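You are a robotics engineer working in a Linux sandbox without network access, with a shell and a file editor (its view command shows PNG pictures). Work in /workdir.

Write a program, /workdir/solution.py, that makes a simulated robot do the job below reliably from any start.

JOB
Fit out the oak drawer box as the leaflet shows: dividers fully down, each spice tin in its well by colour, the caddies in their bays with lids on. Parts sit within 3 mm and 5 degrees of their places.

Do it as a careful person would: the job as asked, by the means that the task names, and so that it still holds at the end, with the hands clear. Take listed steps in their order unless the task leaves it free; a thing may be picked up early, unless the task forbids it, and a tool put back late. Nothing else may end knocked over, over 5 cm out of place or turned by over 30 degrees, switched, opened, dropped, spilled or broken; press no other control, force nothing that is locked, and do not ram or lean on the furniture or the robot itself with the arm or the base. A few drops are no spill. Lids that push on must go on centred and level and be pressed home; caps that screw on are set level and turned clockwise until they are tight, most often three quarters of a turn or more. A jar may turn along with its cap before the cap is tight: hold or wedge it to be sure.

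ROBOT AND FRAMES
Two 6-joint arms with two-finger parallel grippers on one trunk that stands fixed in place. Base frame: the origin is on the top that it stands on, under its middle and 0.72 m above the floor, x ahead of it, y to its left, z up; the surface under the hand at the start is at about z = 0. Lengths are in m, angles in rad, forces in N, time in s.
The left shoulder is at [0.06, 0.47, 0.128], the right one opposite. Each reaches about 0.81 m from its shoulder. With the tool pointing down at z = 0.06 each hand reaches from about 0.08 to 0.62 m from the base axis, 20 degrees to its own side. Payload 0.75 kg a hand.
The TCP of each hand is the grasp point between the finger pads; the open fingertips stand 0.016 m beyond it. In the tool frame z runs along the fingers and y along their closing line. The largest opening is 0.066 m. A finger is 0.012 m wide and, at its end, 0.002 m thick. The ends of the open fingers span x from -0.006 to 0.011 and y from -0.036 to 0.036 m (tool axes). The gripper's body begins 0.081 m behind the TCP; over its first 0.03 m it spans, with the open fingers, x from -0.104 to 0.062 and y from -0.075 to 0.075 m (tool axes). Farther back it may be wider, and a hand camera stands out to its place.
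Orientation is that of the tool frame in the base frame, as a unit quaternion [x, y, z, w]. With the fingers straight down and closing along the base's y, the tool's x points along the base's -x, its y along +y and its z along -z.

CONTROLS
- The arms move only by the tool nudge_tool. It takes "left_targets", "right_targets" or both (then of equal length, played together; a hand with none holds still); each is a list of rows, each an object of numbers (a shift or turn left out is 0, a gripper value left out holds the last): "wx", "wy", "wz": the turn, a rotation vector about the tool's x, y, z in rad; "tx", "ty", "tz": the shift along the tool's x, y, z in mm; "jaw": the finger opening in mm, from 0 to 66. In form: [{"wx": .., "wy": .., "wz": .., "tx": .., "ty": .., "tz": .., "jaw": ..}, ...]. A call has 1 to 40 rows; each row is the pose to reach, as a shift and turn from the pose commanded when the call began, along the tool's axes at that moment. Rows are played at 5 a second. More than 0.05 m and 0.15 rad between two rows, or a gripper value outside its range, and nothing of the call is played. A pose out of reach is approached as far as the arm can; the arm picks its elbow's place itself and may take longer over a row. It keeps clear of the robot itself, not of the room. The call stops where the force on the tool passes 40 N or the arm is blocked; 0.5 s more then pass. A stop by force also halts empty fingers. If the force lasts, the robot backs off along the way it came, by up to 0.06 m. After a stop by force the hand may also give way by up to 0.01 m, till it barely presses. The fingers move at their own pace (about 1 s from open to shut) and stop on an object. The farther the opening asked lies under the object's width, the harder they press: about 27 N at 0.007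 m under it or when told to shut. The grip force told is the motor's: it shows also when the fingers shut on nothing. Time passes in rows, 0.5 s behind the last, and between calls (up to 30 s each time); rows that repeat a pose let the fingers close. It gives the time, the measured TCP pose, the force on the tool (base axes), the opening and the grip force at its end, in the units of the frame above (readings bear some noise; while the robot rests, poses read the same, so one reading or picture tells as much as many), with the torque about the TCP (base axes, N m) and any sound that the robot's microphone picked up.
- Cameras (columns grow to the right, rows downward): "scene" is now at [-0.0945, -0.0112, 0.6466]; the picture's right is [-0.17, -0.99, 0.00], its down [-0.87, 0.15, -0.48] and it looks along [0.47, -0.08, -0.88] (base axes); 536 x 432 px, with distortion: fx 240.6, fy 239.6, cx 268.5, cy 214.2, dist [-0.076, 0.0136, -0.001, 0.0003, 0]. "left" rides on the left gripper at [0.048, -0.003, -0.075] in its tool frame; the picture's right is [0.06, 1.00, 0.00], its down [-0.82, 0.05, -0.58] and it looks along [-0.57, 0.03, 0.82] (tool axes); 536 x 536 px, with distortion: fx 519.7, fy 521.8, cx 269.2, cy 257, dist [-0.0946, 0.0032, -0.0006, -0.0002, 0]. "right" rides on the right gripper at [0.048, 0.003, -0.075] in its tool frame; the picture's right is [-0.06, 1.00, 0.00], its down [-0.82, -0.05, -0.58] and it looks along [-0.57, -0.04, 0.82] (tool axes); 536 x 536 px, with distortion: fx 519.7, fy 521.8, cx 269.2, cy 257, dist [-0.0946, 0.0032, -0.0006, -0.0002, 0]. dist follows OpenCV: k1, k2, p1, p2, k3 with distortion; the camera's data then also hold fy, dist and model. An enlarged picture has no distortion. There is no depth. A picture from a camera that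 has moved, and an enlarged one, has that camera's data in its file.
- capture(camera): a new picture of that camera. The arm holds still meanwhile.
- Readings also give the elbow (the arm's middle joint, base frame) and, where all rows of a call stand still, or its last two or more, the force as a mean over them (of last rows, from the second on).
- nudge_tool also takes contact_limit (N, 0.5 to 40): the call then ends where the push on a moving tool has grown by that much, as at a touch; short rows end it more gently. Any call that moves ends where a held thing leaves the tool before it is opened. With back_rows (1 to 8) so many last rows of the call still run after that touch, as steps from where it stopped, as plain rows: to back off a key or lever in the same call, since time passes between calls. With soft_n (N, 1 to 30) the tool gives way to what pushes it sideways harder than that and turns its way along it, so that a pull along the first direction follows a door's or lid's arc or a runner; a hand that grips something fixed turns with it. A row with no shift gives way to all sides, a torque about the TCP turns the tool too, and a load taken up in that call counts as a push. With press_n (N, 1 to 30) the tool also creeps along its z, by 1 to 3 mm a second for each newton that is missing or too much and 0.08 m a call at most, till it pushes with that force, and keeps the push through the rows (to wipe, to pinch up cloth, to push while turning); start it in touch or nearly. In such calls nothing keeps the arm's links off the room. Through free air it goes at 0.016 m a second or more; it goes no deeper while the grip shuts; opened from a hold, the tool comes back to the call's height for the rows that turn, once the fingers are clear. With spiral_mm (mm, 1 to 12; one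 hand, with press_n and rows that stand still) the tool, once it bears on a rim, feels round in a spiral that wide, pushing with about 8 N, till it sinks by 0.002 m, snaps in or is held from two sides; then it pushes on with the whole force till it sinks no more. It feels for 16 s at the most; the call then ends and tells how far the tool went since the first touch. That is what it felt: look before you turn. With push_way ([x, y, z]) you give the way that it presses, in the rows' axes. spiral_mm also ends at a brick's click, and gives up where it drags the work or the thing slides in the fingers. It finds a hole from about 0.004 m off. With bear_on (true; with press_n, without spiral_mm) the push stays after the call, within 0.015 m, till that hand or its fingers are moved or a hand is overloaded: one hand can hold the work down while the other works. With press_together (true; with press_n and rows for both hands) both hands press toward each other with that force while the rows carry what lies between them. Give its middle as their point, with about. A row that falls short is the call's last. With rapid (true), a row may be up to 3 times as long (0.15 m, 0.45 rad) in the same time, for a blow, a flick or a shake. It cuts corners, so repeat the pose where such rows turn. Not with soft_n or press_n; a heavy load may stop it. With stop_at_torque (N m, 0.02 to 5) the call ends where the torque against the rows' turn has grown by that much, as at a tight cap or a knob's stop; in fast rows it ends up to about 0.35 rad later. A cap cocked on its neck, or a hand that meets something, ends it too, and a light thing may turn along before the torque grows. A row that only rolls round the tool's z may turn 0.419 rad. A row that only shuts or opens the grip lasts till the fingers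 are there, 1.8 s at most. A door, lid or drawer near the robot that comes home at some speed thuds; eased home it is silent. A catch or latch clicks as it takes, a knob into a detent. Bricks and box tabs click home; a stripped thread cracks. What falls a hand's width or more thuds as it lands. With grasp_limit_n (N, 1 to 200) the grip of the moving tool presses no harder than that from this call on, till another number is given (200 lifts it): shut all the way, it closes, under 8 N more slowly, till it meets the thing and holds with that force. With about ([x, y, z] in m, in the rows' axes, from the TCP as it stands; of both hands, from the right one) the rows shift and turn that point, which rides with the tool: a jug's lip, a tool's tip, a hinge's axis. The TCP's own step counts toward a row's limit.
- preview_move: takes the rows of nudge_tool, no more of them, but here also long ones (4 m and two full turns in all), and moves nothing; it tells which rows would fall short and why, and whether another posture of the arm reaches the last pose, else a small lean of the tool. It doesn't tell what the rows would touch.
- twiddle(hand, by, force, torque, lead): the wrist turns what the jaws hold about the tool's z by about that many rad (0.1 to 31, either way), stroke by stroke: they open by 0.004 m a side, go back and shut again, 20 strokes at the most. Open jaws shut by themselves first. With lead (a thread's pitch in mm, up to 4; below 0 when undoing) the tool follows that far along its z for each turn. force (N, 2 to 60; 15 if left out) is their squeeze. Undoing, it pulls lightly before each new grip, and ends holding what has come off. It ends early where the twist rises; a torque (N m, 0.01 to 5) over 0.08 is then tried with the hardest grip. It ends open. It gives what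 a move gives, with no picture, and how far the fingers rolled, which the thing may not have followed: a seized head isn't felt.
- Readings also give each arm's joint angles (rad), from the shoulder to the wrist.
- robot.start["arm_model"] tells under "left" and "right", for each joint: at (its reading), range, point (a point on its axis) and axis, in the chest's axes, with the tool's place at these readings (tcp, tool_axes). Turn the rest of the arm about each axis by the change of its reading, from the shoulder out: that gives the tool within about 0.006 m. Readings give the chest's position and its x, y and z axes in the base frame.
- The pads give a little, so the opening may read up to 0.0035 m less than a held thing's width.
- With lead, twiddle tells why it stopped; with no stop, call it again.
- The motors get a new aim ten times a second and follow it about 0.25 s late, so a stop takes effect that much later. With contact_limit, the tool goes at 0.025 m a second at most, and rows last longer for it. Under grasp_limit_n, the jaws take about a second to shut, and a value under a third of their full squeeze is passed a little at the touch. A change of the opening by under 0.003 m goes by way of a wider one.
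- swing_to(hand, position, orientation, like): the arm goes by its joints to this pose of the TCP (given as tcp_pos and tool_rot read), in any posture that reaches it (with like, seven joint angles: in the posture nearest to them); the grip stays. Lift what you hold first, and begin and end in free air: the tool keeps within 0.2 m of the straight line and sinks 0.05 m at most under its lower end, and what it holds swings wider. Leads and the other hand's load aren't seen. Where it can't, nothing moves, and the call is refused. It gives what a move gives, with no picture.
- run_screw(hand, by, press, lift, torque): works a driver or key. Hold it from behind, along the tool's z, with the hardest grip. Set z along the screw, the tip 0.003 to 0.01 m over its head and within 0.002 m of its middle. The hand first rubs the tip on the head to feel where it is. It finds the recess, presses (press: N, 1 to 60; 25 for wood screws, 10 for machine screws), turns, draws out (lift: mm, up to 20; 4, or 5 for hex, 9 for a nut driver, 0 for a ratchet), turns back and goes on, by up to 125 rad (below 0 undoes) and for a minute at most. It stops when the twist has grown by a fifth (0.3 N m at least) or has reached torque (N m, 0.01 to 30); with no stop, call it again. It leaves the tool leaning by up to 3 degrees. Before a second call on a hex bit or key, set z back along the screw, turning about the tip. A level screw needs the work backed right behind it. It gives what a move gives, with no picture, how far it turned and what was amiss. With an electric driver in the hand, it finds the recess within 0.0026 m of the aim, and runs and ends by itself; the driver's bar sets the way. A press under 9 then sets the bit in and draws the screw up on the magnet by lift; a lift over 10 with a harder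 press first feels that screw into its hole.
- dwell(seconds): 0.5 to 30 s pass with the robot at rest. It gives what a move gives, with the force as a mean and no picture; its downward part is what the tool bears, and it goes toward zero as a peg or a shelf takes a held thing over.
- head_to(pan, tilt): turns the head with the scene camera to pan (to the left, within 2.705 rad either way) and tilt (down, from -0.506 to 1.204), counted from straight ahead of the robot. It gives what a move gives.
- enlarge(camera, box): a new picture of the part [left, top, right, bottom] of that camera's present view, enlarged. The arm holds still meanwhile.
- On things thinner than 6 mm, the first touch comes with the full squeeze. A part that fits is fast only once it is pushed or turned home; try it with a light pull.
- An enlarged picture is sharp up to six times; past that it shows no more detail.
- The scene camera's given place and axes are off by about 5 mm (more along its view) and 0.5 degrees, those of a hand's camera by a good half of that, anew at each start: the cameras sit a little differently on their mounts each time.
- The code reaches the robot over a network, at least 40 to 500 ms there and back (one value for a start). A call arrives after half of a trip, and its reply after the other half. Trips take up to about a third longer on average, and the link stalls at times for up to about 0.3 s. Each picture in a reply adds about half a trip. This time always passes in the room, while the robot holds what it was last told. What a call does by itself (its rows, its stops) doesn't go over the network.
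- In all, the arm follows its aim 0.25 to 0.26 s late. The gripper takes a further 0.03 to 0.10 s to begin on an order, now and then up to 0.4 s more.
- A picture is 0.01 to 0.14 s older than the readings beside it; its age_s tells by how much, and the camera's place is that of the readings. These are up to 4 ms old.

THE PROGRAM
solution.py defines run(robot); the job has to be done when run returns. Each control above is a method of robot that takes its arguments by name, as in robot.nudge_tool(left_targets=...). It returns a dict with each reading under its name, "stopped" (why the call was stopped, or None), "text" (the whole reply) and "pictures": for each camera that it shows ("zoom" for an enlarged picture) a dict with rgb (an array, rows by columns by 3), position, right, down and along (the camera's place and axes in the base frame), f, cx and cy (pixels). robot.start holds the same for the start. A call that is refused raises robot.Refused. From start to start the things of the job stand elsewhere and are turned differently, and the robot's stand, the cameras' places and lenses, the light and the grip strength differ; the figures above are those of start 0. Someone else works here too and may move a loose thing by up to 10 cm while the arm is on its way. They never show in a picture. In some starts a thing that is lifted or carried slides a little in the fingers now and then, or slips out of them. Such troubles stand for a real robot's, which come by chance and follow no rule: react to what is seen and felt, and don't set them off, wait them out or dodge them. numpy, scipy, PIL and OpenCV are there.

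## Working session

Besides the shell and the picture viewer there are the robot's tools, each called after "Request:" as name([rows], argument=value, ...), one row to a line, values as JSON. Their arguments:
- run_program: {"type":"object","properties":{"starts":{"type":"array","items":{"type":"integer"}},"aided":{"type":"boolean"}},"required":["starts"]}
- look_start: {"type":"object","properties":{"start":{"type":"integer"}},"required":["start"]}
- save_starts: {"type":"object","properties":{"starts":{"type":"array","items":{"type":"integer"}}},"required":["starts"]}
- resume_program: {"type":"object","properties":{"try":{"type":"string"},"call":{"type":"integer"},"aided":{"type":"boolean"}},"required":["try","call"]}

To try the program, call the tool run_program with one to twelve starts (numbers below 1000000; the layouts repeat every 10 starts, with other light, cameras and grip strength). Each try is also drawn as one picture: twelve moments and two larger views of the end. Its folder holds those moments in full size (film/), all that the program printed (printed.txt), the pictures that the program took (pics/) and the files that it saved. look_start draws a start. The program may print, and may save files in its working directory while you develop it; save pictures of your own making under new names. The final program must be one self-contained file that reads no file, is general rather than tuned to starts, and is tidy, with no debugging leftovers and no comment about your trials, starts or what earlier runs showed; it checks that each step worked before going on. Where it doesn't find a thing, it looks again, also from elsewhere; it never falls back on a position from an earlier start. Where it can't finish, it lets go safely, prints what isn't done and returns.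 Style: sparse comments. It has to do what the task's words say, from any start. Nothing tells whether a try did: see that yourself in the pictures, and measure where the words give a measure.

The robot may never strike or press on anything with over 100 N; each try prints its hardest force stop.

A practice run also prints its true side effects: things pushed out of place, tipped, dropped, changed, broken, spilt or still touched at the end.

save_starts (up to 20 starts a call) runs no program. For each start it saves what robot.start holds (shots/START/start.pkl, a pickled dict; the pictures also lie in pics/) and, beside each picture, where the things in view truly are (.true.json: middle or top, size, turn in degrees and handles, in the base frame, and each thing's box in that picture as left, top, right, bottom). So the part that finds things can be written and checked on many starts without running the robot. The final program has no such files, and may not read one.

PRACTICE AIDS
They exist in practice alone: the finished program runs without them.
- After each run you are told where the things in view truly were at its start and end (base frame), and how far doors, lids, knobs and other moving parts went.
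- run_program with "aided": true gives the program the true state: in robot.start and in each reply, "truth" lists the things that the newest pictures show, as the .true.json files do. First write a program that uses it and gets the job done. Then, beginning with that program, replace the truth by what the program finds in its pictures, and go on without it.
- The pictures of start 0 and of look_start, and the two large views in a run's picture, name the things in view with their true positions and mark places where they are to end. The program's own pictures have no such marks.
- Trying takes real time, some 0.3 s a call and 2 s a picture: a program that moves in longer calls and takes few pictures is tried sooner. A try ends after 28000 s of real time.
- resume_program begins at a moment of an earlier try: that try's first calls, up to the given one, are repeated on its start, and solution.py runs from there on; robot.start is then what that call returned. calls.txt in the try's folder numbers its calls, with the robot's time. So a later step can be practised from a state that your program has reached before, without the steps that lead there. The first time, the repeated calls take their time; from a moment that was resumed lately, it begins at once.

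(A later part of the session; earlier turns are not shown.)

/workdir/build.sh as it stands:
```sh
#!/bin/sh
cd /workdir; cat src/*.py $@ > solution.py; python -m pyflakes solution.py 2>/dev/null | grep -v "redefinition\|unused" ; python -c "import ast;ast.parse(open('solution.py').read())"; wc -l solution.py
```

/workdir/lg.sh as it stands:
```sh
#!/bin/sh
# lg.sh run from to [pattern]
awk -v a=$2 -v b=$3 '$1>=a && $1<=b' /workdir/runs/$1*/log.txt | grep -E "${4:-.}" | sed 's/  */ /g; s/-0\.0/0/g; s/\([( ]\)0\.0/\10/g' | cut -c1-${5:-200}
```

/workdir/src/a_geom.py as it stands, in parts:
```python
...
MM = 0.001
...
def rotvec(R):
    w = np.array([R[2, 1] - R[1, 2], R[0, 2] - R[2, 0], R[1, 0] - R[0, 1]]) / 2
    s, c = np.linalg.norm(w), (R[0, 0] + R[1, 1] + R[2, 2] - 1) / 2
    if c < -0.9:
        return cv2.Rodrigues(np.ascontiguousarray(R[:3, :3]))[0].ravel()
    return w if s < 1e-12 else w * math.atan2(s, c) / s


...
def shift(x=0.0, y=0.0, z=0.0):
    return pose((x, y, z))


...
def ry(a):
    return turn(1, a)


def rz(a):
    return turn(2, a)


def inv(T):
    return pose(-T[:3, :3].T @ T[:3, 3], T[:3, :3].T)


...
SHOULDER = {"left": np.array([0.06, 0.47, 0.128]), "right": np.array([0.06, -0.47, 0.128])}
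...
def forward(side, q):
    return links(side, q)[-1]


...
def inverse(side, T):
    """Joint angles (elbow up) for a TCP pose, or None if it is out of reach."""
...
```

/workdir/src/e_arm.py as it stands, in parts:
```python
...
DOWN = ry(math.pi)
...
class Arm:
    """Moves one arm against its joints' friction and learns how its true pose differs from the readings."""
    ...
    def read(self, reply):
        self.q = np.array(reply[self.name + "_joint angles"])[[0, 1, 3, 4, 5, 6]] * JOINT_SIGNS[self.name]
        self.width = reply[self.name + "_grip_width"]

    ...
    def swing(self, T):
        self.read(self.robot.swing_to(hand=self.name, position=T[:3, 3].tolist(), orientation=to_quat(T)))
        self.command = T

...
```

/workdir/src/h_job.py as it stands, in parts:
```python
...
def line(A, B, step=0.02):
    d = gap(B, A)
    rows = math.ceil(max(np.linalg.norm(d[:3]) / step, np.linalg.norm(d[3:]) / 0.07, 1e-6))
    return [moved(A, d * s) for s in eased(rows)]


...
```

```bash
cd /workdir && ./lg.sh 009_start5 0 999 "PLAN|STAGE|CHECK|TROUBLE|SOUND" 130
```

```text
 35 PLAN dark divider L(0,-64,15|-10) cost 2.1 0.4s real 62 robot 72
 49 STAGE 44 1 ok off(-0.4 -0.3 45.9)(1.4 0.1 0) 
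 53 STAGE -3 1 ok off(-0.7 0.2 0.5)(-0.1 0.2 0.1) 
 61 CHECK dark divider True off(0.1 0 -0.2)(0.1 0.7 0.1) est-true(0.1 0.4 -0.2)
 61 PLAN twin divider L(0,56,15|10) (360 0 105)-20 R(0,-56,15|10) cost 4.9 2.0s real 114 robot 130
 86 STAGE 46 1 ok off(-0.9 1.4 43.2)(0.1 0.2 0.2) 
 93 STAGE 32 1 ok off(0.1 -0.3 29.0)(0.4 0.4 0) 
 97 STAGE -3 1 ok off(0.4 -0.6 0.2)(-0.1 0.3 -0.1) 
 105 CHECK twin divider True off(0.5 -0.4 0.2)(0 0.2 -0.2) est-true(-1.4 0.9 0.2)
 105 PLAN cross divider 1 L(0,-28,15|-10) cost 1.1 0.6s real 216 robot 243
 121 STAGE 44 1 BLOCKED off(0.9 -0.1 49.2)(2.9 0.5 -0.5) 
 126 STAGE 44 1.5 ok off(-0.3 -0.3 46.7)(1.3 0.4 -0.1) 
 129 STAGE 12 1 ok off(-0.2 -0.6 11.8)(-0.1 0.2 -0.1) 
 133 STAGE -3 1 ok off(0.1 0.1 1.0)(0.5 0.2 -0.1) 
 141 CHECK cross divider 1 True off(-0.2 0.1 0.2)(0.1 1.4 0.1) est-true(0.6 0.9 0.2)
 141 PLAN cross divider 2 L(0,-12,15|-20) cost 0.9 0.5s real 297 robot 326
 155 STAGE 44 1 BLOCKED off(0.3 -0.4 48.0)(1.5 0.5 0) 
 162 STAGE 44 1.5 BLOCKED off(0.4 -0.4 48.2)(1.8 0.5 0) 
 169 STAGE 44 2 BLOCKED off(0.4 -0.4 47.9)(1.7 0.3 0) 
 174 STAGE 44 1 BLOCKED off(0.7 -0.5 49.5)(1.7 0.3 -0.2) 
 181 STAGE 44 2.5 BLOCKED off(0.3 -0.4 46.8)(1.8 0.4 0.1) 
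 181 TROUBLE cross divider 2 Trouble('it did not go in') ['(356 -55 87)', '(239 -470 270)']
 189 PLAN cross divider 2 L(0,-12,15|-20) cost 0.8 0s real 426 robot 435
 201 STAGE 44 1 BLOCKED off(1.2 -0.4 50.4)(2.0 0 -0.5) 
 207 STAGE 44 1.5 ok off(0.2 -0.5 47.3)(1.3 0.1 0.1) 
 209 STAGE 12 1 ok off(-0.4 -0.2 11.6)(0.1 0.1 0) 
 213 STAGE -3 1 ok off(-0.6 -0.7 0.4)(0 0.7 0.1) 
 221 CHECK cross divider 2 True off(-0.5 -0.4 0.1)(0.3 1.4 -0.1) est-true(0 0.9 0.1)
 221 PLAN rack R(0,0,6|-0) cost 0.8 0.1s real 504 robot 511
 227 TROUBLE rack Dropped('stopped in row 10 (right hand): the held thing left the tool; the commanded pose is now the measured on
 234 PLAN rack R(0,0,6|-0) cost 0.9 0.1s real 526 robot 534
 246 STAGE 45.5 1 ok off(4.9 1.2 46.8)(-0.8 -0.5 0.3) 
 253 STAGE 32 1 ok off(-1.4 0.1 32.1)(-0.3 0.2 0) 
 257 STAGE -3 1 ok off(0.6 -0.6 -0.3)(-0.2 0.5 -0.1) 
 265 CHECK rack True off(1.3 -0.7 -0.2)(0 -0.6 0) est-true(-1.3 -0.5 -0.2)
 265 PLAN black tin R(0,0,42|20) cost 1.8 2.3s real 594 robot 605
 276 STAGE 14 1 ok off(1.3 -0.2 13.6)(-0.2 -0.3 0) 
 280 STAGE -3 1 ok off(1.1 1.0 -0.9)(0.5 -0.4 -0.1) 
 287 CHECK black tin True off(1.5 0.7 -0.7)(0 0.2 -0.1) est-true(-0.7 -0.8 -0.8)
 287 PLAN white tin R(0,0,38|20) cost 1.1 1.9s real 639 robot 654
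 289 TROUBLE white tin Trouble('it is not where it was') ['(240 471 269)', '(290 -464 102)']
 295 PLAN white tin R(0,0,38|20) cost 1.1 2.2s real 659 robot 670
 307 STAGE 14 1 ok off(-0.3 -1.1 12.6)(-0.3 0 0.2) 
 311 STAGE -3 1 ok off(1.7 0.6 -2.1)(0 -0.3 0) 
 318 CHECK white tin True off(1.3 -0.5 -0.3)(0.8 0 0) est-true(-1.2 -0.2 -0.5)
 318 PLAN green tin R(0,0,38|20) cost 1.1 1.7s real 707 robot 726
 331 STAGE 14 1 ok off(-0.3 -1.6 12.3)(-0.5 -0.1 0.2) 
 335 STAGE -3 1 ok off(-0.4 -0.7 -2.1)(0 0.3 0.2) 
 343 CHECK green tin True off(0.1 -1.1 -0.6)(0.3 0.9 0.2) est-true(-1.0 -0.9 -0.7)
 343 PLAN yellow tin R(0,0,38|10) cost 1.0 1.7s real 755 robot 784
 356 STAGE 14 1 ok off(-1.7 -0.9 11.6)(-0.7 0.5 0.3) 
 360 STAGE -3 1 ok off(0.5 -1.0 -0.1)(-0.1 0.6 0.4) 
 368 CHECK yellow tin True off(-0.1 -1.3 -0.5)(0.5 0.3 0.4) est-true(-1.1 0.5 -0.7)
 368 PLAN red tin R(0,0,42|-20) cost 1.7 1.7s real 805 robot 845
 384 STAGE 14 1 BLOCKED off(2.2 -4.5 20.7)(-3.4 1.7 -0.2) 
 387 STAGE 14 1.5 ok off(-1.3 -0.4 11.7)(-0.6 0.5 0) 
 391 STAGE -3 1 ok off(2.6 -0.2 -0.2)(-0.1 -0.9 -0.2) 
 399 CHECK red tin True off(1.9 -0.6 -0.7)(0.4 0 -0.2) est-true(-0.4 0.4 -0.9)
 399 PLAN caddy 1 L(0,0,43|-20) STOP(80 -100 0) cost 3.2 3.8s real 867 robot 914
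 415 PLAN caddy 1 R(26,0,43|-0) cost 0.9 3.0s real 905 robot 968
 428 STAGE 46 1 ok off(1.4 2.7 46.4)(-0.2 -0.4 0) 
 432 STAGE 32 1 ok off(-0.1 -2.0 31.3)(-0.1 -0.4 0.2) 
 436 STAGE -3 1 ok off(1.6 0.1 0.1)(0.1 0 0.1) 
 443 CHECK caddy 1 True off(1.8 -0.1 0)(0 -0.1 0.1) est-true(-0.8 -1.0 0)
 443 PLAN caddy 2 L(0,0,43|-0) STOP(140 100 0) cost 3.2 3.4s real 968 robot 1031
 457 PLAN caddy 2 R(0,-42,43|-0) cost 1.5 1.8s real 998 robot 1075
 471 STAGE 46 1 ok off(2.2 -5.1 46.3)(-0.1 0.2 0.1) 
 475 STAGE 32 1 ok off(-1.7 1.2 31.1)(0.2 0 0.2) 
 479 STAGE -3 1 ok off(-0.5 -1.6 0.3)(0 -0.1 0.2) 
 486 CHECK caddy 2 True off(-0.2 -1.3 0)(0 -0.1 0.1) est-true(0.5 0.8 0)
 486 PLAN caddy 3 L(0,0,43|-0) STOP(140 100 0) cost 3.2 2.7s real 1059 robot 1144
 501 PLAN caddy 3 R(0,-42,43|-0) cost 1.5 1.6s real 1090 robot 1192
 514 STAGE 46 1 ok off(-1.4 -4.0 47.3)(0 0.4 0) 
 518 STAGE 32 1 ok off(-0.1 1.0 34.0)(-0.1 0.3 0.3) 
 522 STAGE -3 1 ok off(-0.4 -0.7 0.3)(-0.3 0.1 -0.2) 
 529 CHECK caddy 3 True off(-1.3 1.0 0.2)(0.1 0.1 0) est-true(0.7 1.3 0.2)
 529 PLAN lid 1 R(0,0,13|-0) cost 0.4 2.2s real 1144 robot 1259
 546 STAGE -2 1 ok off(0.5 -0.9 0.5)(-0.5 0.3 -0.1)
 553 CHECK lid 1 True off(0.8 -1.2 0.3)(-0.2 0.3 -0.2)
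 553 PLAN lid 2 R(-1,-1,14|10) cost 0.4 1.8s real 1188 robot 1316
 567 STAGE -2 1 BLOCKED off(-4.0 0.9 4.1)(-0.7 5.6 -2.9) 
 572 STAGE -2 1.5 BLOCKED off(4.0 -2.5 4.3)(1.0 -6.9 -2.7) 
 578 STAGE -2 2 ok off(0.1 0 1.0)(0.9 0 -0.1) 
 585 CHECK lid 2 True off(-0.3 0.5 0.4)(0.3 0 0.1) est-true(1.2 0.6 0.2)
 585 PLAN lid 3 R(-1,-1,14|10) cost 0.5 1.2s real 1271 robot 1393
 599 STAGE -2 1 ok off(0.3 -0.6 0.9)(0.6 -0.5 -0.1) 
 606 CHECK lid 3 True off(0 -0.3 0.4)(0 -0.2 0) est-true(0.7 0.7 0.3)
```

View /workdir/runs/009_start5/film.png

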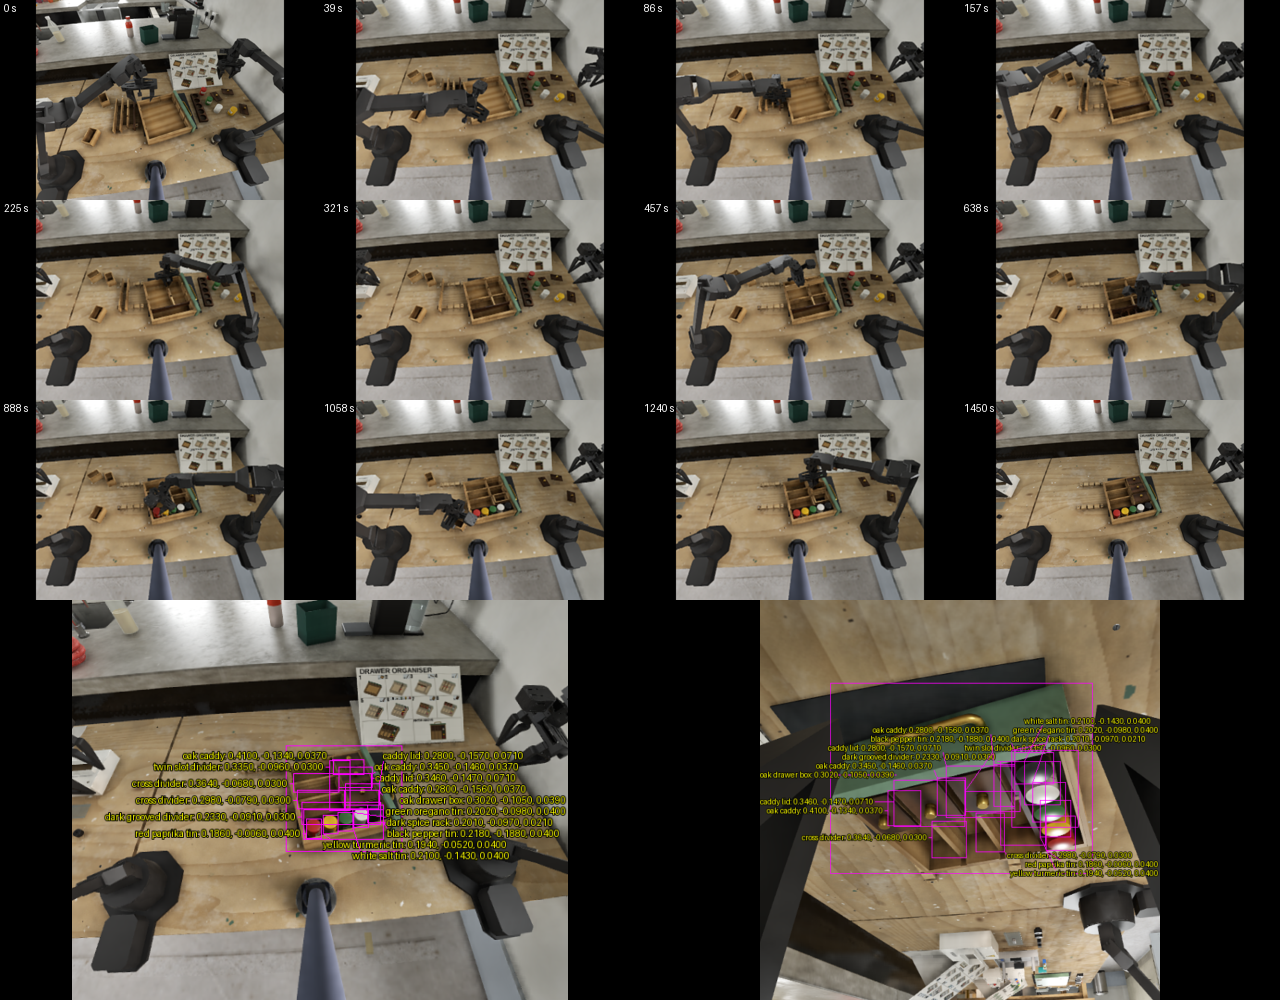

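```bash
cd /workdir && ./lg.sh 009_start0 0 999 "PLAN|STAGE.*BLOCK|CHECK|TROUBLE|SOUND" 120 | head -42; echo; ./lg.sh 009_start4 0 999 "PLAN|STAGE|CHECK|TROUBLE|SOUND" 110 | head -48
```

```text
 35 PLAN dark divider L(0,-64,15|-0) (360 0 105)-160 R(0,64,15|10) cost 4.9 2.3s real 62 robot 72
 75 CHECK dark divider True off(0.7 0.6 0)(0 -1.3 0) est-true(1.1 1.3 0)
 75 PLAN twin divider L(0,-12,15|-20) cost 1.7 0.4s real 155 robot 181
 95 STAGE 32 1 BLOCKED off(1.8 0.6 35.5)(3.2 0.3 -1.1) 
 106 STAGE -3 1 BLOCKED off(-1.2 0.7 5.1)(0.1 0.4 0.2) 
 110 STAGE -3 1.5 BLOCKED off(-1.0 0.4 2.7)(-0.3 0.2 0.2) 
 122 CHECK twin divider True off(-0.9 0.8 0.4)(0 1.2 0.1) est-true(-0.9 0 0.4)
 122 PLAN cross divider 1 L(0,-12,15|-20) cost 2.4 0.5s real 249 robot 271
 137 STAGE 44 1 BLOCKED off(-0.9 0.1 44.1)(3.2 0.1 0.2) 
 156 CHECK cross divider 1 True off(-0.2 -0.1 0)(0 0.6 0) est-true(-0.1 0.2 0)
 156 PLAN cross divider 2 L(0,-28,15|30) (360 -50 105)160 R(0,46,15|10) cost 4.4 2.8s real 326 robot 350
 202 CHECK cross divider 2 True off(-0.6 0.8 0.1)(0 0 0) est-true(-0.1 1.2 0.1)
 202 PLAN rack R(0,0,6|-0) cost 0.9 0.1s real 447 robot 474
 234 CHECK rack True off(1.6 -0.2 -1.3)(0 -2.4 -0.1) est-true(0 -1.4 -1.3)
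 234 PLAN black tin R(0,0,38|20) cost 2.1 2.3s real 518 robot 537
 256 CHECK black tin True off(0.5 -1.6 0.7)(-0.6 2.3 0.1) est-true(0.3 -0.7 -0.6)
 256 PLAN white tin R(0,0,38|20) cost 1.5 1.9s real 569 robot 587
 273 STAGE -3 1 BLOCKED off(-0.5 -1.0 2.0)(-0.1 -0.7 -0.1) 
 284 CHECK white tin True off(-0.2 -1.9 0.8)(0.8 1.3 0) est-true(-0.5 -0.3 -0.4)
 284 PLAN green tin R(0,0,38|20) cost 1.6 2.1s real 630 robot 646
 308 CHECK green tin True off(0 -0.5 0.5)(0.8 2.0 0) est-true(-1.3 -1.1 -0.8)
 308 PLAN yellow tin R(0,0,38|20) cost 1.7 1.7s real 683 robot 701
 331 CHECK yellow tin True off(0.4 -0.7 0.5)(1.9 0.9 -0.1) est-true(-0.7 0.4 -0.8)
 331 PLAN red tin R(0,0,46|20) cost 2.4 1.8s real 731 robot 755
 338 TROUBLE red tin Dropped('stopped in row 8 (right hand): the held thing left the tool; the commanded pose is now the
 347 PLAN red tin R(0,0,46|20) cost 2.4 1.8s real 756 robot 782
 362 STAGE 14 1 BLOCKED off(3.9 1.9 21.5)(-0.6 -2.4 -0.7) 
 367 STAGE 14 1.5 BLOCKED off(5.6 2.4 21.1)(-0.4 -6.2 -1.1) 
 372 STAGE 14 2 BLOCKED off(4.7 1.9 21.5)(0.2 -4.6 -1.2) 
 377 STAGE 14 1 BLOCKED off(3.8 1.1 21.4)(0.3 -4.3 -0.7) 
 382 STAGE 14 2.5 BLOCKED off(3.6 3.5 20.7)(2.8 -4.6 -0.4) 
 382 TROUBLE red tin Trouble('it did not go in') ['(240 472 271)', '(251 -215 85)']
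 387 PLAN red tin R(0,0,46|20) cost 2.4 0.1s real 846 robot 870
 399 STAGE -3 1 BLOCKED off(2.8 0.6 10.3)(-0.9 -1.4 -1.0) 
 403 STAGE -3 1.5 BLOCKED off(2.9 0.6 10.5)(-0.8 -1.3 -0.9) 
 407 STAGE -3 2 BLOCKED off(2.8 0.6 10.4)(-0.7 -1.1 -0.9) 
 411 STAGE -3 1 BLOCKED off(2.6 0.8 10.3)(-0.6 -0.8 -1.0) 
 415 STAGE -3 2.5 BLOCKED off(2.5 0.9 9.9)(-0.7 -0.5 -1.3) 
 415 TROUBLE red tin Trouble('it did not go in') ['(240 471 270)', '(254 -214 73)']
 420 PLAN red tin R(0,0,46|20) cost 2.4 0.1s real 921 robot 925
 432 STAGE -3 1 BLOCKED off(2.5 0.6 9.4)(-1.0 -0.7 -0.9) 
 436 STAGE -3 1.5 BLOCKED off(2.5 0.5 9.2)(-1.2 -0.5 -1.0) 

 36 PLAN dark divider L(0,-64,15|-0) (360 0 105)-160 R(0,64,15|10) cost 4.8 2.3s real 57 robot 62
 67 STAGE 44 1 ok off(0.3 -0.8 45.2)(0.7 -0.1 0.3) 
 71 STAGE -3 1 ok off(0.6 -0.8 0.4)(0 -0.1 0) 
 78 CHECK dark divider True off(0.5 -0.5 0.7)(0.1 -1.7 0) est-true(-0.1 0.8 0.7)
 78 PLAN twin divider L(0,-56,15|-0) (360 0 105)180 R(0,56,15|20) cost 4.6 2.3s real 153 robot 167
 105 STAGE 46 1 ok off(0 0.5 44.9)(-0.4 -0.3 0.1) 
 110 STAGE 32 1 ok off(1.2 -0.5 30.6)(0 -0.7 0) 
 114 STAGE -3 1 ok off(0 1.3 0)(0.2 0.3 -0.1) 
 122 CHECK twin divider True off(-0.2 0.9 0.2)(0 -0.1 -0.2) est-true(-0.9 0.2 0.2)
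 122 PLAN cross divider 1 L(0,46,15|-20) cost 2.0 0.4s real 250 robot 271
 137 STAGE 44 1 BLOCKED off(0.9 -0.5 49.1)(1.5 0.2 -0.3) 
 144 STAGE 44 1.5 BLOCKED off(0.5 -0.7 47.8)(0.3 -0.3 0) 
 149 STAGE 44 2 BLOCKED off(2.3 -3.5 49.6)(-2.3 -0.9 0.6) 
 154 STAGE 44 1 ok off(0.5 -0.4 46.1)(0.4 0.4 0) 
 158 STAGE 12 1 ok off(-0.8 -0.4 9.6)(0.1 0.1 -0.2) 
 162 STAGE -3 1 ok off(0.1 0.3 0)(-0.5 0.1 -0.1) 
 170 CHECK cross divider 1 True off(0.3 0.1 0)(-0.2 -0.4 -0.1) est-true(0.3 0.8 0)
 170 PLAN cross divider 2 L(0,46,15|30) cost 2.0 0.3s real 350 robot 372
 186 STAGE 44 1 BLOCKED off(5.4 3.4 50.6)(1.8 -0.3 -0.9) 
 193 STAGE 44 1.5 BLOCKED off(3.5 -3.0 51.2)(-2.6 -1.2 1.1) 
 200 STAGE 44 2 BLOCKED off(4.2 3.5 50.7)(2.6 -0.9 -1.0) 
 205 STAGE 44 1 BLOCKED off(1.4 -0.7 48.3)(0.7 -0.5 -0.5) 
 210 STAGE 44 2.5 BLOCKED off(1.3 -0.7 48.6)(1.0 -0.5 -0.4) 
 210 TROUBLE cross divider 2 Trouble('it did not go in') ['(309 -114 88)', '(241 -471 270)']
 218 PLAN cross divider 2 L(0,46,15|30) cost 2.0 0s real 477 robot 473
 228 STAGE 44 1 BLOCKED off(1.2 -0.7 48.5)(0.3 -0.2 -0.4) 
 235 STAGE 44 1.5 BLOCKED off(1.5 -0.7 48.2)(0.6 -0.4 -0.5) 
 242 STAGE 44 2 BLOCKED off(5.2 3.4 49.6)(1.8 -0.6 -0.1) 
 248 STAGE 44 1 BLOCKED off(1.1 -0.7 48.2)(0.2 -0.5 -0.3) 
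 254 STAGE 44 2.5 BLOCKED off(1.9 -0.6 50.4)(0.1 -0.7 -0.6) 
 254 TROUBLE cross divider 2 Trouble('it did not go in') ['(310 -116 89)', '(241 -471 270)']
 260 PLAN cross divider 2 L(0,46,15|30) cost 2.0 0s real 593 robot 568
 272 STAGE 44 1 BLOCKED off(1.7 -0.7 50.8)(0.1 -0.6 -0.6) 
 278 STAGE 44 1.5 BLOCKED off(1.1 -0.7 47.6)(0.3 -0.5 -0.3) 
 284 STAGE 44 2 BLOCKED off(4.0 3.3 49.7)(1.7 -0.8 -0.6) 
 291 STAGE 44 1 BLOCKED off(1.0 -0.8 47.0)(-0.7 -0.5 -0.3) 
 298 STAGE 44 2.5 BLOCKED off(4.6 3.5 49.5)(1.8 -0.7 -0.2) 
 298 TROUBLE cross divider 2 Trouble('it did not go in') ['(313 -116 89)', '(241 -471 270)']
 304 PLAN cross divider 2 L(0,46,15|30) cost 2.0 0s real 706 robot 662
 316 STAGE 44 1 ok off(1.1 -0.4 47.0)(1.0 -0.2 -0.4) 
 323 STAGE 12 1 BLOCKED off(1.2 -1.7 27.3)(-4.7 -0.8 -0.1) 
 328 STAGE 12 1.5 BLOCKED off(1.2 -1.7 25.0)(-4.3 -0.8 -0.1) 
 335 STAGE 12 2 BLOCKED off(1.2 -1.5 23.6)(-4.0 -0.6 -0.1) 
 342 STAGE 12 1 BLOCKED off(1.3 -1.4 21.5)(-3.8 -0.3 -0.1) 
 349 STAGE 12 2.5 BLOCKED off(1.2 -1.2 18.6)(-3.2 -0.3 -0.2) 
 349 TROUBLE cross divider 2 Trouble('it did not go in') ['(309 -116 57)', '(241 -471 271)']
 355 PLAN cross divider 2 L(0,46,15|30) cost 2.0 0s real 815 robot 755
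 355 TROUBLE cross divider 2 Trouble("out of the left arm's reach") ['(238 470 270)', '(241 -471 271)']
```

```bash
cd /workdir && ./lg.sh 009_start4 122 210 "." 190 | grep -v "MEAS"
```

```text
 122 fit 30 twin (-0.4 0.3 0.1)(-0.4 0.2 -0.1)[87:93 95:94 134:95 q67] box(0 -0.1)(0)[581:97 473:93 567:95 q72] left(0.2 -0.2 0)(0 0 0) right(-0.3 0.9 -0.4)(0.2 -0.1 0) 0.3s
 122 CHECK twin divider True off(-0.2 0.9 0.2)(0 -0.1 -0.2) est-true(-0.9 0.2 0.2)
 122 PLAN cross divider 1 L(0,46,15|-20) cost 2.0 0.4s real 250 robot 271
 123 l move 26 err (-0.7 0.7 -0.5)(0.1 0 -0.1) q (-0 -3 7 2 -3 2) F (-2 1 -2) w66.0
 124 fit 31 left(-0.1 0.6 -0.7)(-0.7 0.1 0) cross(0 0.4 0.2)(0 0 0)[148:99 q78] cross(0.1 -0.5 -0.2)(0 0 0)[152:92 q67] caddy(0 0 0)(0 0 0)[0:0 q0] caddy(0 0 0)(0 0 0)[0:0 q0] 0.1s
 125 l move 4 err (0.4 2.1 0.2)(-0.1 -0.1 0.1) q (4 -5 8 -0 -5 3) F (0 0 1) w30.0
 126 l move 1 err (0.3 1.0 -0.6)(0.1 0.1 0.3) q (2 1 1 -0 0 -4) F (-2 2 -1) w30.0
 127 l move 4 err (0.2 0.7 1.8)(0.1 0 0.1) q (1 -3 -2 2 5 -3) F (-1 0 0) w30.0
 128 l grip 0 -> 7.2 33N
 129 l move 29 err (0.7 0.5 0.3)(-0.3 -0.1 0.1) q (1 -7 13 0 -11 0) F (1 -3 0) w7.2
 132 fit 32 left(-0.6 -0.2 0)(0 0 -0.1) right(0.2 0 0)(0 0 0) cross(0.6 0.1 -0.2)(-0.2 -0.1 0)[125:99 117:95 103:80 q64] box(-0.1 0)(0)[63:83 411:94 489:91 q67] 0.4s
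 133 l move 2 err (0.3 -0.7 -0.5)(0.1 0 0.1) q (-1 6 -10 2 6 -2) F (1 -2 0) w7.2
 134 l move 34 err (0.6 1.0 5.0)(0 0 -0.1) q (1 -6 -7 1 13 1) F (-4 10 0) w7.2
 137 fit 33 left(0 -0.2 -0.1)(0 0 0) right(0.2 0 -0.1)(0 0 0) cross(0.4 -0.3 0.3)(0.4 0.7 0.2)[122:98 115:91 106:75 q63] box(0 0)(0)[39:82 414:94 460:92 q69] 0.4s
 137 STAGE 44 1 BLOCKED off(0.9 -0.5 49.1)(1.5 0.2 -0.3) 
 138 l move 3 err (2.0 0.4 3.3)(-0.3 -0.2 -0.1) q (4 -5 -1 -1 0 6) F (0 -1 -1) w7.2
 139 l move 1 err (1.1 -0.2 -4.1)(0.2 0 0) q (2 8 -2 0 -2 2) F (2 -6 1) w7.2
 140 l move 1 err (0.8 0.1 -1.5)(0 -0.2 0) q (1 1 3 2 -5 1) F (-0 3 -1) w7.2
 141 l move 34 err (0 0.5 3.2)(-0.1 0 -0.2) q (1 -4 -2 -1 6 3) F (-3 7 1) w7.2
 144 fit 34 left(-0.1 0 0.2)(0 0 0) right(-0.4 -0.1 -0.1)(0 0 0) cross(-0.1 0.2 -0.6)(-0.2 -0.6 0.1)[125:98 112:95 105:76 q64] box(0 0)(0)[36:89 410:96 455:93 q69] 0.4s
 144 STAGE 44 1.5 BLOCKED off(0.5 -0.7 47.8)(0.3 -0.3 0) 
 145 l move 3 err (0 0.9 -1.6)(0.2 0 -0.1) q (0 0 4 1 -0 2) F (-2 4 -3) w7.2
 146 l move 34 err (1.6 -0.7 3.2)(-0.5 -0.2 0.1) q (2 -5 0 -1 -5 2) F (2 -5 0) w7.2
 149 fit 35 left(0.2 -0.1 0)(0 0 0) right(0.2 0 0)(0 0 0) cross(-1.6 0.7 -1.7)(-0.8 -2.6 -0.3)[128:94 117:97 104:76 q63] box(0 -0.1)(0)[55:91 417:96 455:92 q68] 0.5s
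 149 STAGE 44 2 BLOCKED off(2.3 -3.5 49.6)(-2.3 -0.9 0.6) 
 150 l move 3 err (-0.3 0.9 -0.1)(0 0 -0.1) q (0 -6 11 -1 -5 2) F (-1 5 -3) w7.2
 151 l move 34 err (0.6 1.2 2.1)(0 0.1 0.1) q (2 -6 3 -2 3 0) F (-1 4 -1) w7.2
 154 fit 36 left(-0.1 0 -0.3)(0 0 0) right(-0.1 0 0)(0 0 0) cross(-0.1 -0.4 -0.4)(0.5 -0.5 0.2)[128:93 115:93 103:71 q61] box(0 0)(0)[39:85 402:95 456:94 q68] 0.4s
 154 STAGE 44 1 ok off(0.5 -0.4 46.1)(0.4 0.4 0) 
 155 l move 4 err (0.8 -0.6 2.7)(-0.5 -0.2 -0.1) q (1 -5 3 -1 -6 3) F (1 -6 0) w7.2
 156 l move 1 err (0.4 0.3 -2.0)(0.3 0.1 -0.2) q (1 6 -4 -1 4 3) F (-1 4 -3) w7.2
 157 l move 1 err (-0.3 -0.3 -1.7)(0.1 -0.1 -0.1) q (-1 4 -1 1 -1 1) F (1 -3 -1) w7.2
 158 l move 18 err (-0.7 -0.5 -2.3)(0.1 0.1 -0.2) q (-1 5 -2 -1 -1 2) F (-1 4 -3) w7.2
 158 STAGE 12 1 ok off(-0.8 -0.4 9.6)(0.1 0.1 -0.2) 
 159 l move 3 err (1.0 -0.9 2.4)(-0.3 -0.2 0) q (1 -2 -3 0 -1 2) F (0 -4 5) w7.2
 162 fit 37 left(0.1 0.8 -0.4)(0.1 0 -0.1) right(-0.2 0.1 -0.2)(0 0 0) cross(0.2 -0.3 0)(0.4 -0.2 -0.1)[127:91 86:88 80:76 q69] box(0.1 0)(0)[30:70 426:95 465:94 q67] 0.5s
 162 STAGE -3 1 ok off(0.1 0.3 0)(-0.5 0.1 -0.1) 
 164 l grip 13.0 -> 13.2 0N
 166 l move 51 err (1.3 1.2 0.5)(0.3 -0.3 -0.1) q (1 2 -4 3 -4 4) F (0 -0 -1) w13.2
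 167 l grip 66.0 -> 66.0 0N
 170 fit 38 cross(0.2 -0.3 0)(0.3 -0.5 0)[110:95 47:94 72:97 q71] box(0.1 -0.1)(0)[482:97 469:94 522:96 q72] left(0.6 -0.8 0.4)(-0.1 0 0) right(0 -0.2 0)(0 0 0) 0.4s
 170 CHECK cross divider 1 True off(0.3 0.1 0)(-0.2 -0.4 -0.1) est-true(0.3 0.8 0)
 170 PLAN cross divider 2 L(0,46,15|30) cost 2.0 0.3s real 350 robot 372
 171 l move 34 err (0.9 1.2 1.3)(0.1 0 -0.1) q (2 0 -5 2 6 2) F (3 -2 1) w66.0
 172 fit 39 left(0 -0.6 -0.8)(-0.1 0 0) cross(-0.3 -0.1 0)(0 0 0)[124:98 q75] caddy(0.2 0.5 0)(0 0 0.2)[25:80 q57] caddy(0.2 -0.1 0)(0 0 0.2)[19:95 q61] rack(0 0 0)(0 0 0)[0:0 q0] 0.1s
 173 l move 3 err (-0.2 0 0.1)(-0.1 0.3 0) q (1 2 -2 -3 4 2) F (2 -1 0) w30.0
 174 l move 4 err (-0.6 0.1 -0.5)(0.1 0.2 0.1) q (0 1 1 -1 1 -2) F (0 -0 -1) w30.0
 175 l grip 0 -> 7.2 33N
 176 l move 30 err (0.8 -1.9 0.1)(-0.1 0.1 0.1) q (0 8 -14 -1 4 -2) F (2 -5 1) w7.2
 179 fit 40 left(-0.4 -0.2 -0.7)(0.5 0 -0.1) right(0.1 -0.1 0.2)(0 0 0) cross(-0.1 -0.6 -0.8)(0.5 1.0 0.4)[133:88 114:94 97:92 q69] box(-0.1 0)(0)[22:95 426:96 535:93 q69] 0.4s
 180 l move 2 err (-0.5 -0.6 -3.8)(0 0.3 0.1) q (0 6 2 -6 -5 1) F (3 -6 0) w7.2
 181 l move 1 err (1.7 -2.6 3.6)(-0.5 -0.2 0.2) q (0 5 -18 1 2 -4) F (1 -4 1) w7.2
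 182 l move 1 err (-0.3 -1.2 0.8)(-0.2 -0.1 0.1) q (-2 1 -3 1 -3 -4) F (-1 -0 -1) w7.2
 183 l move 34 err (5.3 4.2 5.5)(0.1 -0.7 -0.2) q (9 -12 2 8 9 10) F (-4 14 -1) w7.3
 186 fit 41 left(0 -0.1 0.2)(0.2 0.1 0) right(-0.2 -0.1 0.2)(0 0 0) cross(-0.6 0.7 0)(-0.7 -0.6 0.6)[132:93 114:97 98:92 q71] box(0 -0.1)(0)[41:71 436:98 518:93 q68] 0.5s
 186 STAGE 44 1 BLOCKED off(5.4 3.4 50.6)(1.8 -0.3 -0.9) 
 187 l move 3 err (1.8 -0.8 0.3)(-0.2 -0.2 0.2) q (1 2 -4 2 -4 -2) F (2 -4 0) w7.2
 188 l move 1 err (1.1 -0.9 0.4)(-0.3 -0.2 -0.1) q (1 2 -4 -2 -3 5) F (-2 2 -2) w7.2
 189 l move 1 err (1.2 0.1 -0.2)(-0.3 -0.2 0.1) q (1 -3 7 0 -10 2) F (-0 0 -2) w7.2
 190 l move 34 err (1.9 -0.1 4.1)(-0.5 -0.3 0.2) q (2 -6 1 1 -4 0) F (1 -2 1) w7.2
 193 fit 42 left(-0.1 0 -0.2)(0 0 0) right(0.1 0 0.2)(0 0 0) cross(1.9 -0.8 -1.7)(1.0 2.9 -0.3)[185:83 112:97 98:93 q67] box(0.1 0)(0)[13:85 431:96 511:93 q68] 0.7s
 193 STAGE 44 1.5 BLOCKED off(3.5 -3.0 51.2)(-2.6 -1.2 1.1) 
 194 l move 3 err (1.0 0.2 -0.9)(0 0 0.2) q (1 1 1 1 -2 -2) F (2 -3 1) w7.2
 195 l move 1 err (0.4 0.2 2.7)(-0.3 -0.2 0.1) q (0 -8 7 1 -6 0) F (0 -2 -1) w7.2
 196 l move 1 err (0.2 0.5 2.6)(-0.2 -0.2 0.1) q (0 -8 7 1 -4 0) F (-0 0 -1) w7.2
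 197 l move 34 err (4.5 3.1 7.4)(-0.3 -0.8 -0.2) q (7 -16 5 6 2 11) F (-5 15 -2) w7.3
 200 fit 43 left(0.2 -0.2 0.1)(0 0.1 0) right(-0.1 -0.1 -0.1)(0 0 0) cross(-1.8 0.3 0.9)(-0.3 -2.0 0.7)[185:97 113:99 96:94 q70] box(0.1 -1.0)(0.1)[33:70 433:97 524:94 q68] 0.9s
 200 STAGE 44 2 BLOCKED off(4.2 3.5 50.7)(2.6 -0.9 -1.0) 
 201 l move 3 err (0.3 -0.1 0.4)(0 -0.2 0.1) q (-0 -0 -1 3 -1 -2) F (0 -0 -1) w7.3
 202 l move 34 err (2.7 0.7 4.6)(0 -0.7 -0.3) q (2 -4 -8 9 8 5) F (-0 6 3) w7.3
 205 fit 44 left(-0.2 0.2 0)(0 0 0) right(0.1 0.1 -0.1)(0 0 0) cross(0 0.4 -0.1)(-0.2 0.2 0.1)[183:91 108:97 96:96 q70] box(0.1 0)(0)[15:93 427:96 516:94 q69] 0.4s
 205 STAGE 44 1 BLOCKED off(1.4 -0.7 48.3)(0.7 -0.5 -0.5) 
 206 l move 3 err (0.5 0 -0.1)(0 0 0) q (1 1 -0 0 -1 1) F (-1 1 -2) w7.2
 207 l move 34 err (0.8 0.7 5.3)(-0.3 -0.6 -0.6) q (2 -10 3 1 1 13) F (1 1 2) w7.3
 210 fit 45 left(0.2 0.1 0.1)(0 0.1 0) right(0.1 0 0)(0 0 0) cross(-0.3 -0.3 0.3)(0.1 -0.5 -0.1)[183:94 111:99 95:94 q70] box(0 -0.1)(0)[15:93 426:96 524:93 q68] 0.5s
 210 STAGE 44 2.5 BLOCKED off(1.3 -0.7 48.6)(1.0 -0.5 -0.4) 
 210 TROUBLE cross divider 2 Trouble('it did not go in') ['(309 -114 88)', '(241 -471 270)']
```

```bash
cd /workdir && head -c 1500 runs/009_start4/calls.txt; ls tmp | head -80; cat > tmp/t18.py <<'E'
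exec(open('/workdir/pre.py').read())
import matplotlib; matplotlib.use('Agg')
E
python -c "import matplotlib" 
```

```text
1 1.5 s swing_to
2 3.1 s swing_to
3 4.3 s head_to
4 4.4 s capture
5 4.7 s enlarge
6 4.9 s enlarge
7 5.2 s enlarge
8 6.6 s enlarge
9 8.2 s enlarge
10 8.6 s enlarge
11 9.0 s enlarge
12 9.4 s enlarge
13 9.8 s enlarge
14 11.3 s enlarge
15 12.5 s enlarge
16 12.8 s enlarge
17 13.0 s enlarge
18 14.1 s enlarge
19 14.3 s enlarge
20 14.6 s enlarge
21 23.4 s nudge_tool
22 24.5 s nudge_tool
23 24.7 s capture
24 28.0 s nudge_tool
25 28.2 s capture
26 31.6 s nudge_tool
27 31.7 s capture
28 40.9 s nudge_tool
29 42.9 s nudge_tool
30 48.2 s nudge_tool
31 48.4 s capture
32 51.8 s nudge_tool
33 51.9 s capture
34 55.3 s nudge_tool
35 55.4 s capture
36 61.7 s nudge_tool
37 71.8 s nudge_tool
38 71.9 s capture
39 74.3 s nudge_tool
40 76.3 s nudge_tool
41 78.0 s nudge_tool
42 86.8 s nudge_tool
43 93.9 s nudge_tool
44 101.2 s nudge_tool
45 103.7 s nudge_tool
46 103.9 s capture
47 104.1 s enlarge
48 104.4 s capture
49 106.5 s nudge_tool
50 108.8 s nudge_tool
51 110.5 s nudge_tool
52 112.1 s nudge_tool
53 115.0 s nudge_tool
54 123.7 s nudge_tool
55 125.4 s nudge_tool
56 126.9 s nudge_tool
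57 135.4 s nudge_tool
58 135.6 s capture
59 135.8 s enlarge
60 136.1 s enlarge
61 138.3 s nudge_tool
62 139.8 s nudge_tool
63 141.2 s nudge_tool
64 149.5 s nudge_tool
65 149.7 s capture
66 149.9 s enlarge
67 150.2 s enlarge
68 153.6 s nudge_tool
69 153.8 s capture
70 154.0 s enlarge
71 154.3 s enlarge
72 155.4 s nudge_tool
73 156.5 s nudge_tool
74 165.0 s nudge_tool
75 166.7 s nudge_tool
76 166.8 s enlarge
77 167.1 s M.pkl
a.png
b.png
collect.py
fric.py
kin.pkl
models0.py
o1
o2
sc0.png
sc1.png
sc2.png
surv.py
t1.py
t10.py
t11.py
t12.py
t13.py
t14.py
t15.py
t16.py
t17.py
t2.py
t3.py
t4.py
t5.py
t6.py
t7.py
t8.py
t9.py
world0.pkl
world1.pkl
world2.pkl
world3.pkl
world4.pkl
world5.pkl
world6.pkl
world7.pkl
world8.pkl
world9.pklTraceback (most recent call last):
  File "<string>", line 1, in <module>
    import matplotlib
ModuleNotFoundError: No module named 'matplotlib'
```

```bash
cd /workdir && cat > tmp/id2.py <<'E'


import pickle
def run(robot):
    out=[]; rng=np.random.default_rng(1)
    arms={s:Arm(robot,s) for s in SHOULDER}
    for a in arms.values(): a.swing(shift(0.2, 1.1 * SHOULDER[a.name][1], 0.26) @ DOWN)
    def go(a,tag,qs):
        rows=[]
        for q in qs:
            T=forward(a.name,q); D=inv(a.command)@T
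            rows.append(dict(zip(("wx","wy","wz","tx","ty","tz"),np.r_[rotvec(D[:3,:3]),D[:3,3]/MM].tolist())))
        r=robot.nudge_tool(**{a.name+'_targets':rows}); a.read(r); a.command=T
        out.append((a.name,tag,np.array(qs),a.q,r[a.name+'_tcp_pos'],r[a.name+'_ft_force'],r[a.name+'_torque'],r['time_s'],r['text']))
    for side,H in (('right',shift(.33,-.17,.14)@DOWN),('left',shift(.31,-.11,.14)@rz(-math.pi/2)@DOWN@ry(-.5)),('left',shift(.33,-.05,.14)@rz(0)@DOWN@ry(-.2))):
        a=arms[side]; a.swing(H); q0=inverse(side,H); print(q0.round(2))
        for k in list(range(0,10))+list(range(10,-12,-1))+list(range(-12,12))+list(range(12,-1,-1)): go(a,'stair',[q0+k*.002*np.array([.5,1,1,.5,.5,1])])
        for i in range(80): go(a,'rand',[q0+rng.normal(size=6)*[.006,.014,.014,.006,.008,.01]])
        for i in range(12):
            c=q0+rng.normal(size=6)*.01
            go(a,'dith',[c+(-1)**(j//2)*np.array([6,18,14,5,7,8])*.001*(1-(j//2)/10) for j in range(20)]+[c])
        a.swing(shift(0.2, 1.1 * SHOULDER[a.name][1], 0.26) @ DOWN)
    pickle.dump(out,open('id.pkl','wb'))
E
./build.sh tmp/id2.py
```

```text
1731 solution.py
```

Request:
run_program(starts=[4,5], aided=true)

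```text
start 4: the program ran to its end; ended at 592 s after 491 calls; force stops 0; side effects: none; picture: runs/010_start4/film.png
truly, at the start (base frame, m): oak drawer box middle [0.314, -0.133, 0.039], turned -1.0 degrees; dark grooved divider middle [0.355, 0.095, 0.026], turned -90.0 degrees; twin slot divider middle [0.355, 0.135, 0.026], turned 0.0 degrees; cross divider middle [0.355, 0.215, 0.026], turned -90.0 degrees; cross divider middle [0.355, 0.175, 0.026], turned -90.0 degrees; dark spice rack middle [0.355, -0.335, 0.011], turned -90.0 degrees; red paprika tin middle [0.394, -0.416, 0.03], turned -173.0 degrees; yellow turmeric tin middle [0.117, -0.355, 0.03], turned -90.0 degrees; green oregano tin middle [0.228, -0.444, 0.03], turned 81.0 degrees; white salt tin middle [0.302, -0.556, 0.03], turned 68.0 degrees; black pepper tin middle [0.187, -0.376, 0.03], turned -43.0 degrees; oak caddy middle [0.56, 0.291, 0.027], turned -136.0 degrees; caddy lid middle [0.448, -0.486, 0.013], turned -86.0 degrees; oak caddy middle [0.406, 0.321, 0.027], turned 55.0 degrees; caddy lid middle [0.438, -0.621, 0.013], turned -91.0 degrees; oak caddy middle [0.203, 0.381, 0.027], turned 146.0 degrees
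truly, at the end (base frame, m): oak drawer box middle [0.314, -0.133, 0.039], turned -1.0 degrees; dark grooved divider middle [0.355, 0.095, 0.026], turned -90.0 degrees; twin slot divider middle [0.355, 0.135, 0.026], turned 0.0 degrees; cross divider middle [0.355, 0.215, 0.026], turned -90.0 degrees; cross divider middle [0.355, 0.175, 0.026], turned -90.0 degrees; dark spice rack middle [0.355, -0.335, 0.011], turned -90.0 degrees; red paprika tin middle [0.394, -0.416, 0.03], turned -173.0 degrees; yellow turmeric tin middle [0.117, -0.355, 0.03], turned -90.0 degrees; green oregano tin middle [0.228, -0.444, 0.03], turned 81.0 degrees; white salt tin middle [0.302, -0.556, 0.03], turned 68.0 degrees; black pepper tin middle [0.187, -0.376, 0.03], turned -43.0 degrees; oak caddy middle [0.56, 0.291, 0.027], turned -136.0 degrees; caddy lid middle [0.448, -0.486, 0.013], turned -86.0 degrees; oak caddy middle [0.406, 0.321, 0.027], turned 55.0 degrees; caddy lid middle [0.438, -0.621, 0.013], turned -91.0 degrees; oak caddy middle [0.203, 0.381, 0.027], turned 146.0 degrees
[ 0.84  0.18  1.63 -0.    1.33  0.84]
[-1.09  0.73  0.82 -0.24  1.14  0.53]
[-1.15  0.99  0.26  0.19  1.8  -1.1 ]

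start 5: the program ran to its end; ended at 722 s after 491 calls; force stops 0; side effects: none; picture: runs/010_start5/film.png
truly, at the start (base frame, m): oak drawer box middle [0.302, -0.105, 0.039], turned -170.0 degrees; dark grooved divider middle [0.355, 0.095, 0.026], turned -90.0 degrees; twin slot divider middle [0.355, 0.135, 0.026], turned 0.0 degrees; cross divider middle [0.355, 0.215, 0.026], turned -90.0 degrees; cross divider middle [0.355, 0.175, 0.026], turned -90.0 degrees; dark spice rack middle [0.35, -0.344, 0.011], turned -93.0 degrees; red paprika tin middle [0.468, -0.417, 0.03], turned -93.0 degrees; yellow turmeric tin middle [0.266, -0.548, 0.03], turned 158.0 degrees; green oregano tin middle [0.374, -0.424, 0.03], turned -86.0 degrees; white salt tin middle [0.301, -0.459, 0.03], turned 88.0 degrees; black pepper tin middle [0.102, -0.349, 0.03], turned 144.0 degrees; oak caddy middle [0.53, 0.43, 0.027], turned 40.0 degrees; caddy lid middle [0.424, -0.513, 0.013], turned -82.0 degrees; oak caddy middle [0.491, 0.308, 0.027], turned -68.0 degrees; caddy lid middle [0.458, -0.629, 0.013], turned 165.0 degrees; oak caddy middle [0.219, 0.342, 0.027], turned 70.0 degrees
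truly, at the end (base frame, m): oak drawer box middle [0.302, -0.105, 0.039], turned -170.0 degrees; dark grooved divider middle [0.355, 0.095, 0.026], turned -90.0 degrees; twin slot divider middle [0.355, 0.135, 0.026], turned 0.0 degrees; cross divider middle [0.355, 0.215, 0.026], turned -90.0 degrees; cross divider middle [0.355, 0.175, 0.026], turned -90.0 degrees; dark spice rack middle [0.35, -0.344, 0.011], turned -93.0 degrees; red paprika tin middle [0.468, -0.417, 0.03], turned -93.0 degrees; yellow turmeric tin middle [0.266, -0.548, 0.03], turned 158.0 degrees; green oregano tin middle [0.374, -0.424, 0.03], turned -86.0 degrees; white salt tin middle [0.301, -0.459, 0.03], turned 88.0 degrees; black pepper tin middle [0.102, -0.349, 0.03], turned 144.0 degrees; oak caddy middle [0.53, 0.43, 0.027], turned 40.0 degrees; caddy lid middle [0.424, -0.513, 0.013], turned -82.0 degrees; oak caddy middle [0.491, 0.308, 0.027], turned -68.0 degrees; caddy lid middle [0.458, -0.629, 0.013], turned 165.0 degrees; oak caddy middle [0.219, 0.342, 0.027], turned 70.0 degrees
[ 0.84  0.18  1.63 -0.    1.33  0.84]
[-1.09  0.73  0.82 -0.24  1.14  0.53]
[-1.15  0.99  0.26  0.19  1.8  -1.1 ]
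```

```bash
cd /workdir && cat > tmp/t18.py <<'E'
exec(open('/workdir/pre.py').read())
D=pickle.load(open('runs/010_start4/id.pkl','rb')); print(D[5][-1])
n=len(D)//3
im=np.full((6*170,3*500,3),255,np.uint8)
for p in range(3):
    d=D[p*n:(p+1)*n]; d=[x for x in d if x[1]=='stair']
    C=np.array([x[2][-1] for x in d]); Q=np.array([x[3] for x in d]); q0=C[0]
    for j in range(6):
        for A,col in((C,(0,0,255)),(Q,(255,0,0))):
            P=np.c_[p*500+5+np.arange(len(d))*7,j*170+85-(A[:,j]-q0[j])*(2300 if j in(1,2,5) else 4600)].astype(np.int32)
            cv2.polylines(im,[P],False,col,1)
        cv2.line(im,(0,j*170),(1500,j*170),(200,200,200))
cv2.imwrite('tmp/a.png',im)
E
rm tmp/a.png; python tmp/t18.py
```

```text
time_s: 10.4
left_tcp_pos: [0.2012, 0.5176, 0.2574]
left_tool_rot: [0.0, 1.0, -0.003, -0.006]
left_ft_force: [2.0, 0.1, 1.4]
left_torque: [0.03, -0.07, 0.02]
left_grip_width: 0.066
left_grip_force: 0.1
left_joint angles: [-0.326, -0.681, 0.0, 2.056, 0.002, 1.78, -0.326]
left_elbow: [-0.0751, 0.4241, 0.399]
right_tcp_pos: [0.3256, -0.1717, 0.1317]
right_tool_rot: [0.001, 1.0, -0.01, -0.011]
right_ft_force: [-2.1, -1.6, 1.3]
right_torque: [0.1, -0.11, 0.0]
right_grip_width: 0.066
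right_grip_force: 0.1
right_joint angles: [0.841, 0.194, 0.0, 1.646, 0.003, 1.332, 0.843]
right_elbow: [0.1371, -0.383, 0.411]
right joints allow a turn about the tool's z of: [2.094, -3.84]
chest position: [0.0001, 0.0001, 0.1279]
chest axes: [[1.0, 0.0, 0.0], [0.0, 1.0, 0.0], [0.0, 0.0, 1.0]]
head pan, tilt: [-0.166, 1.037]
```

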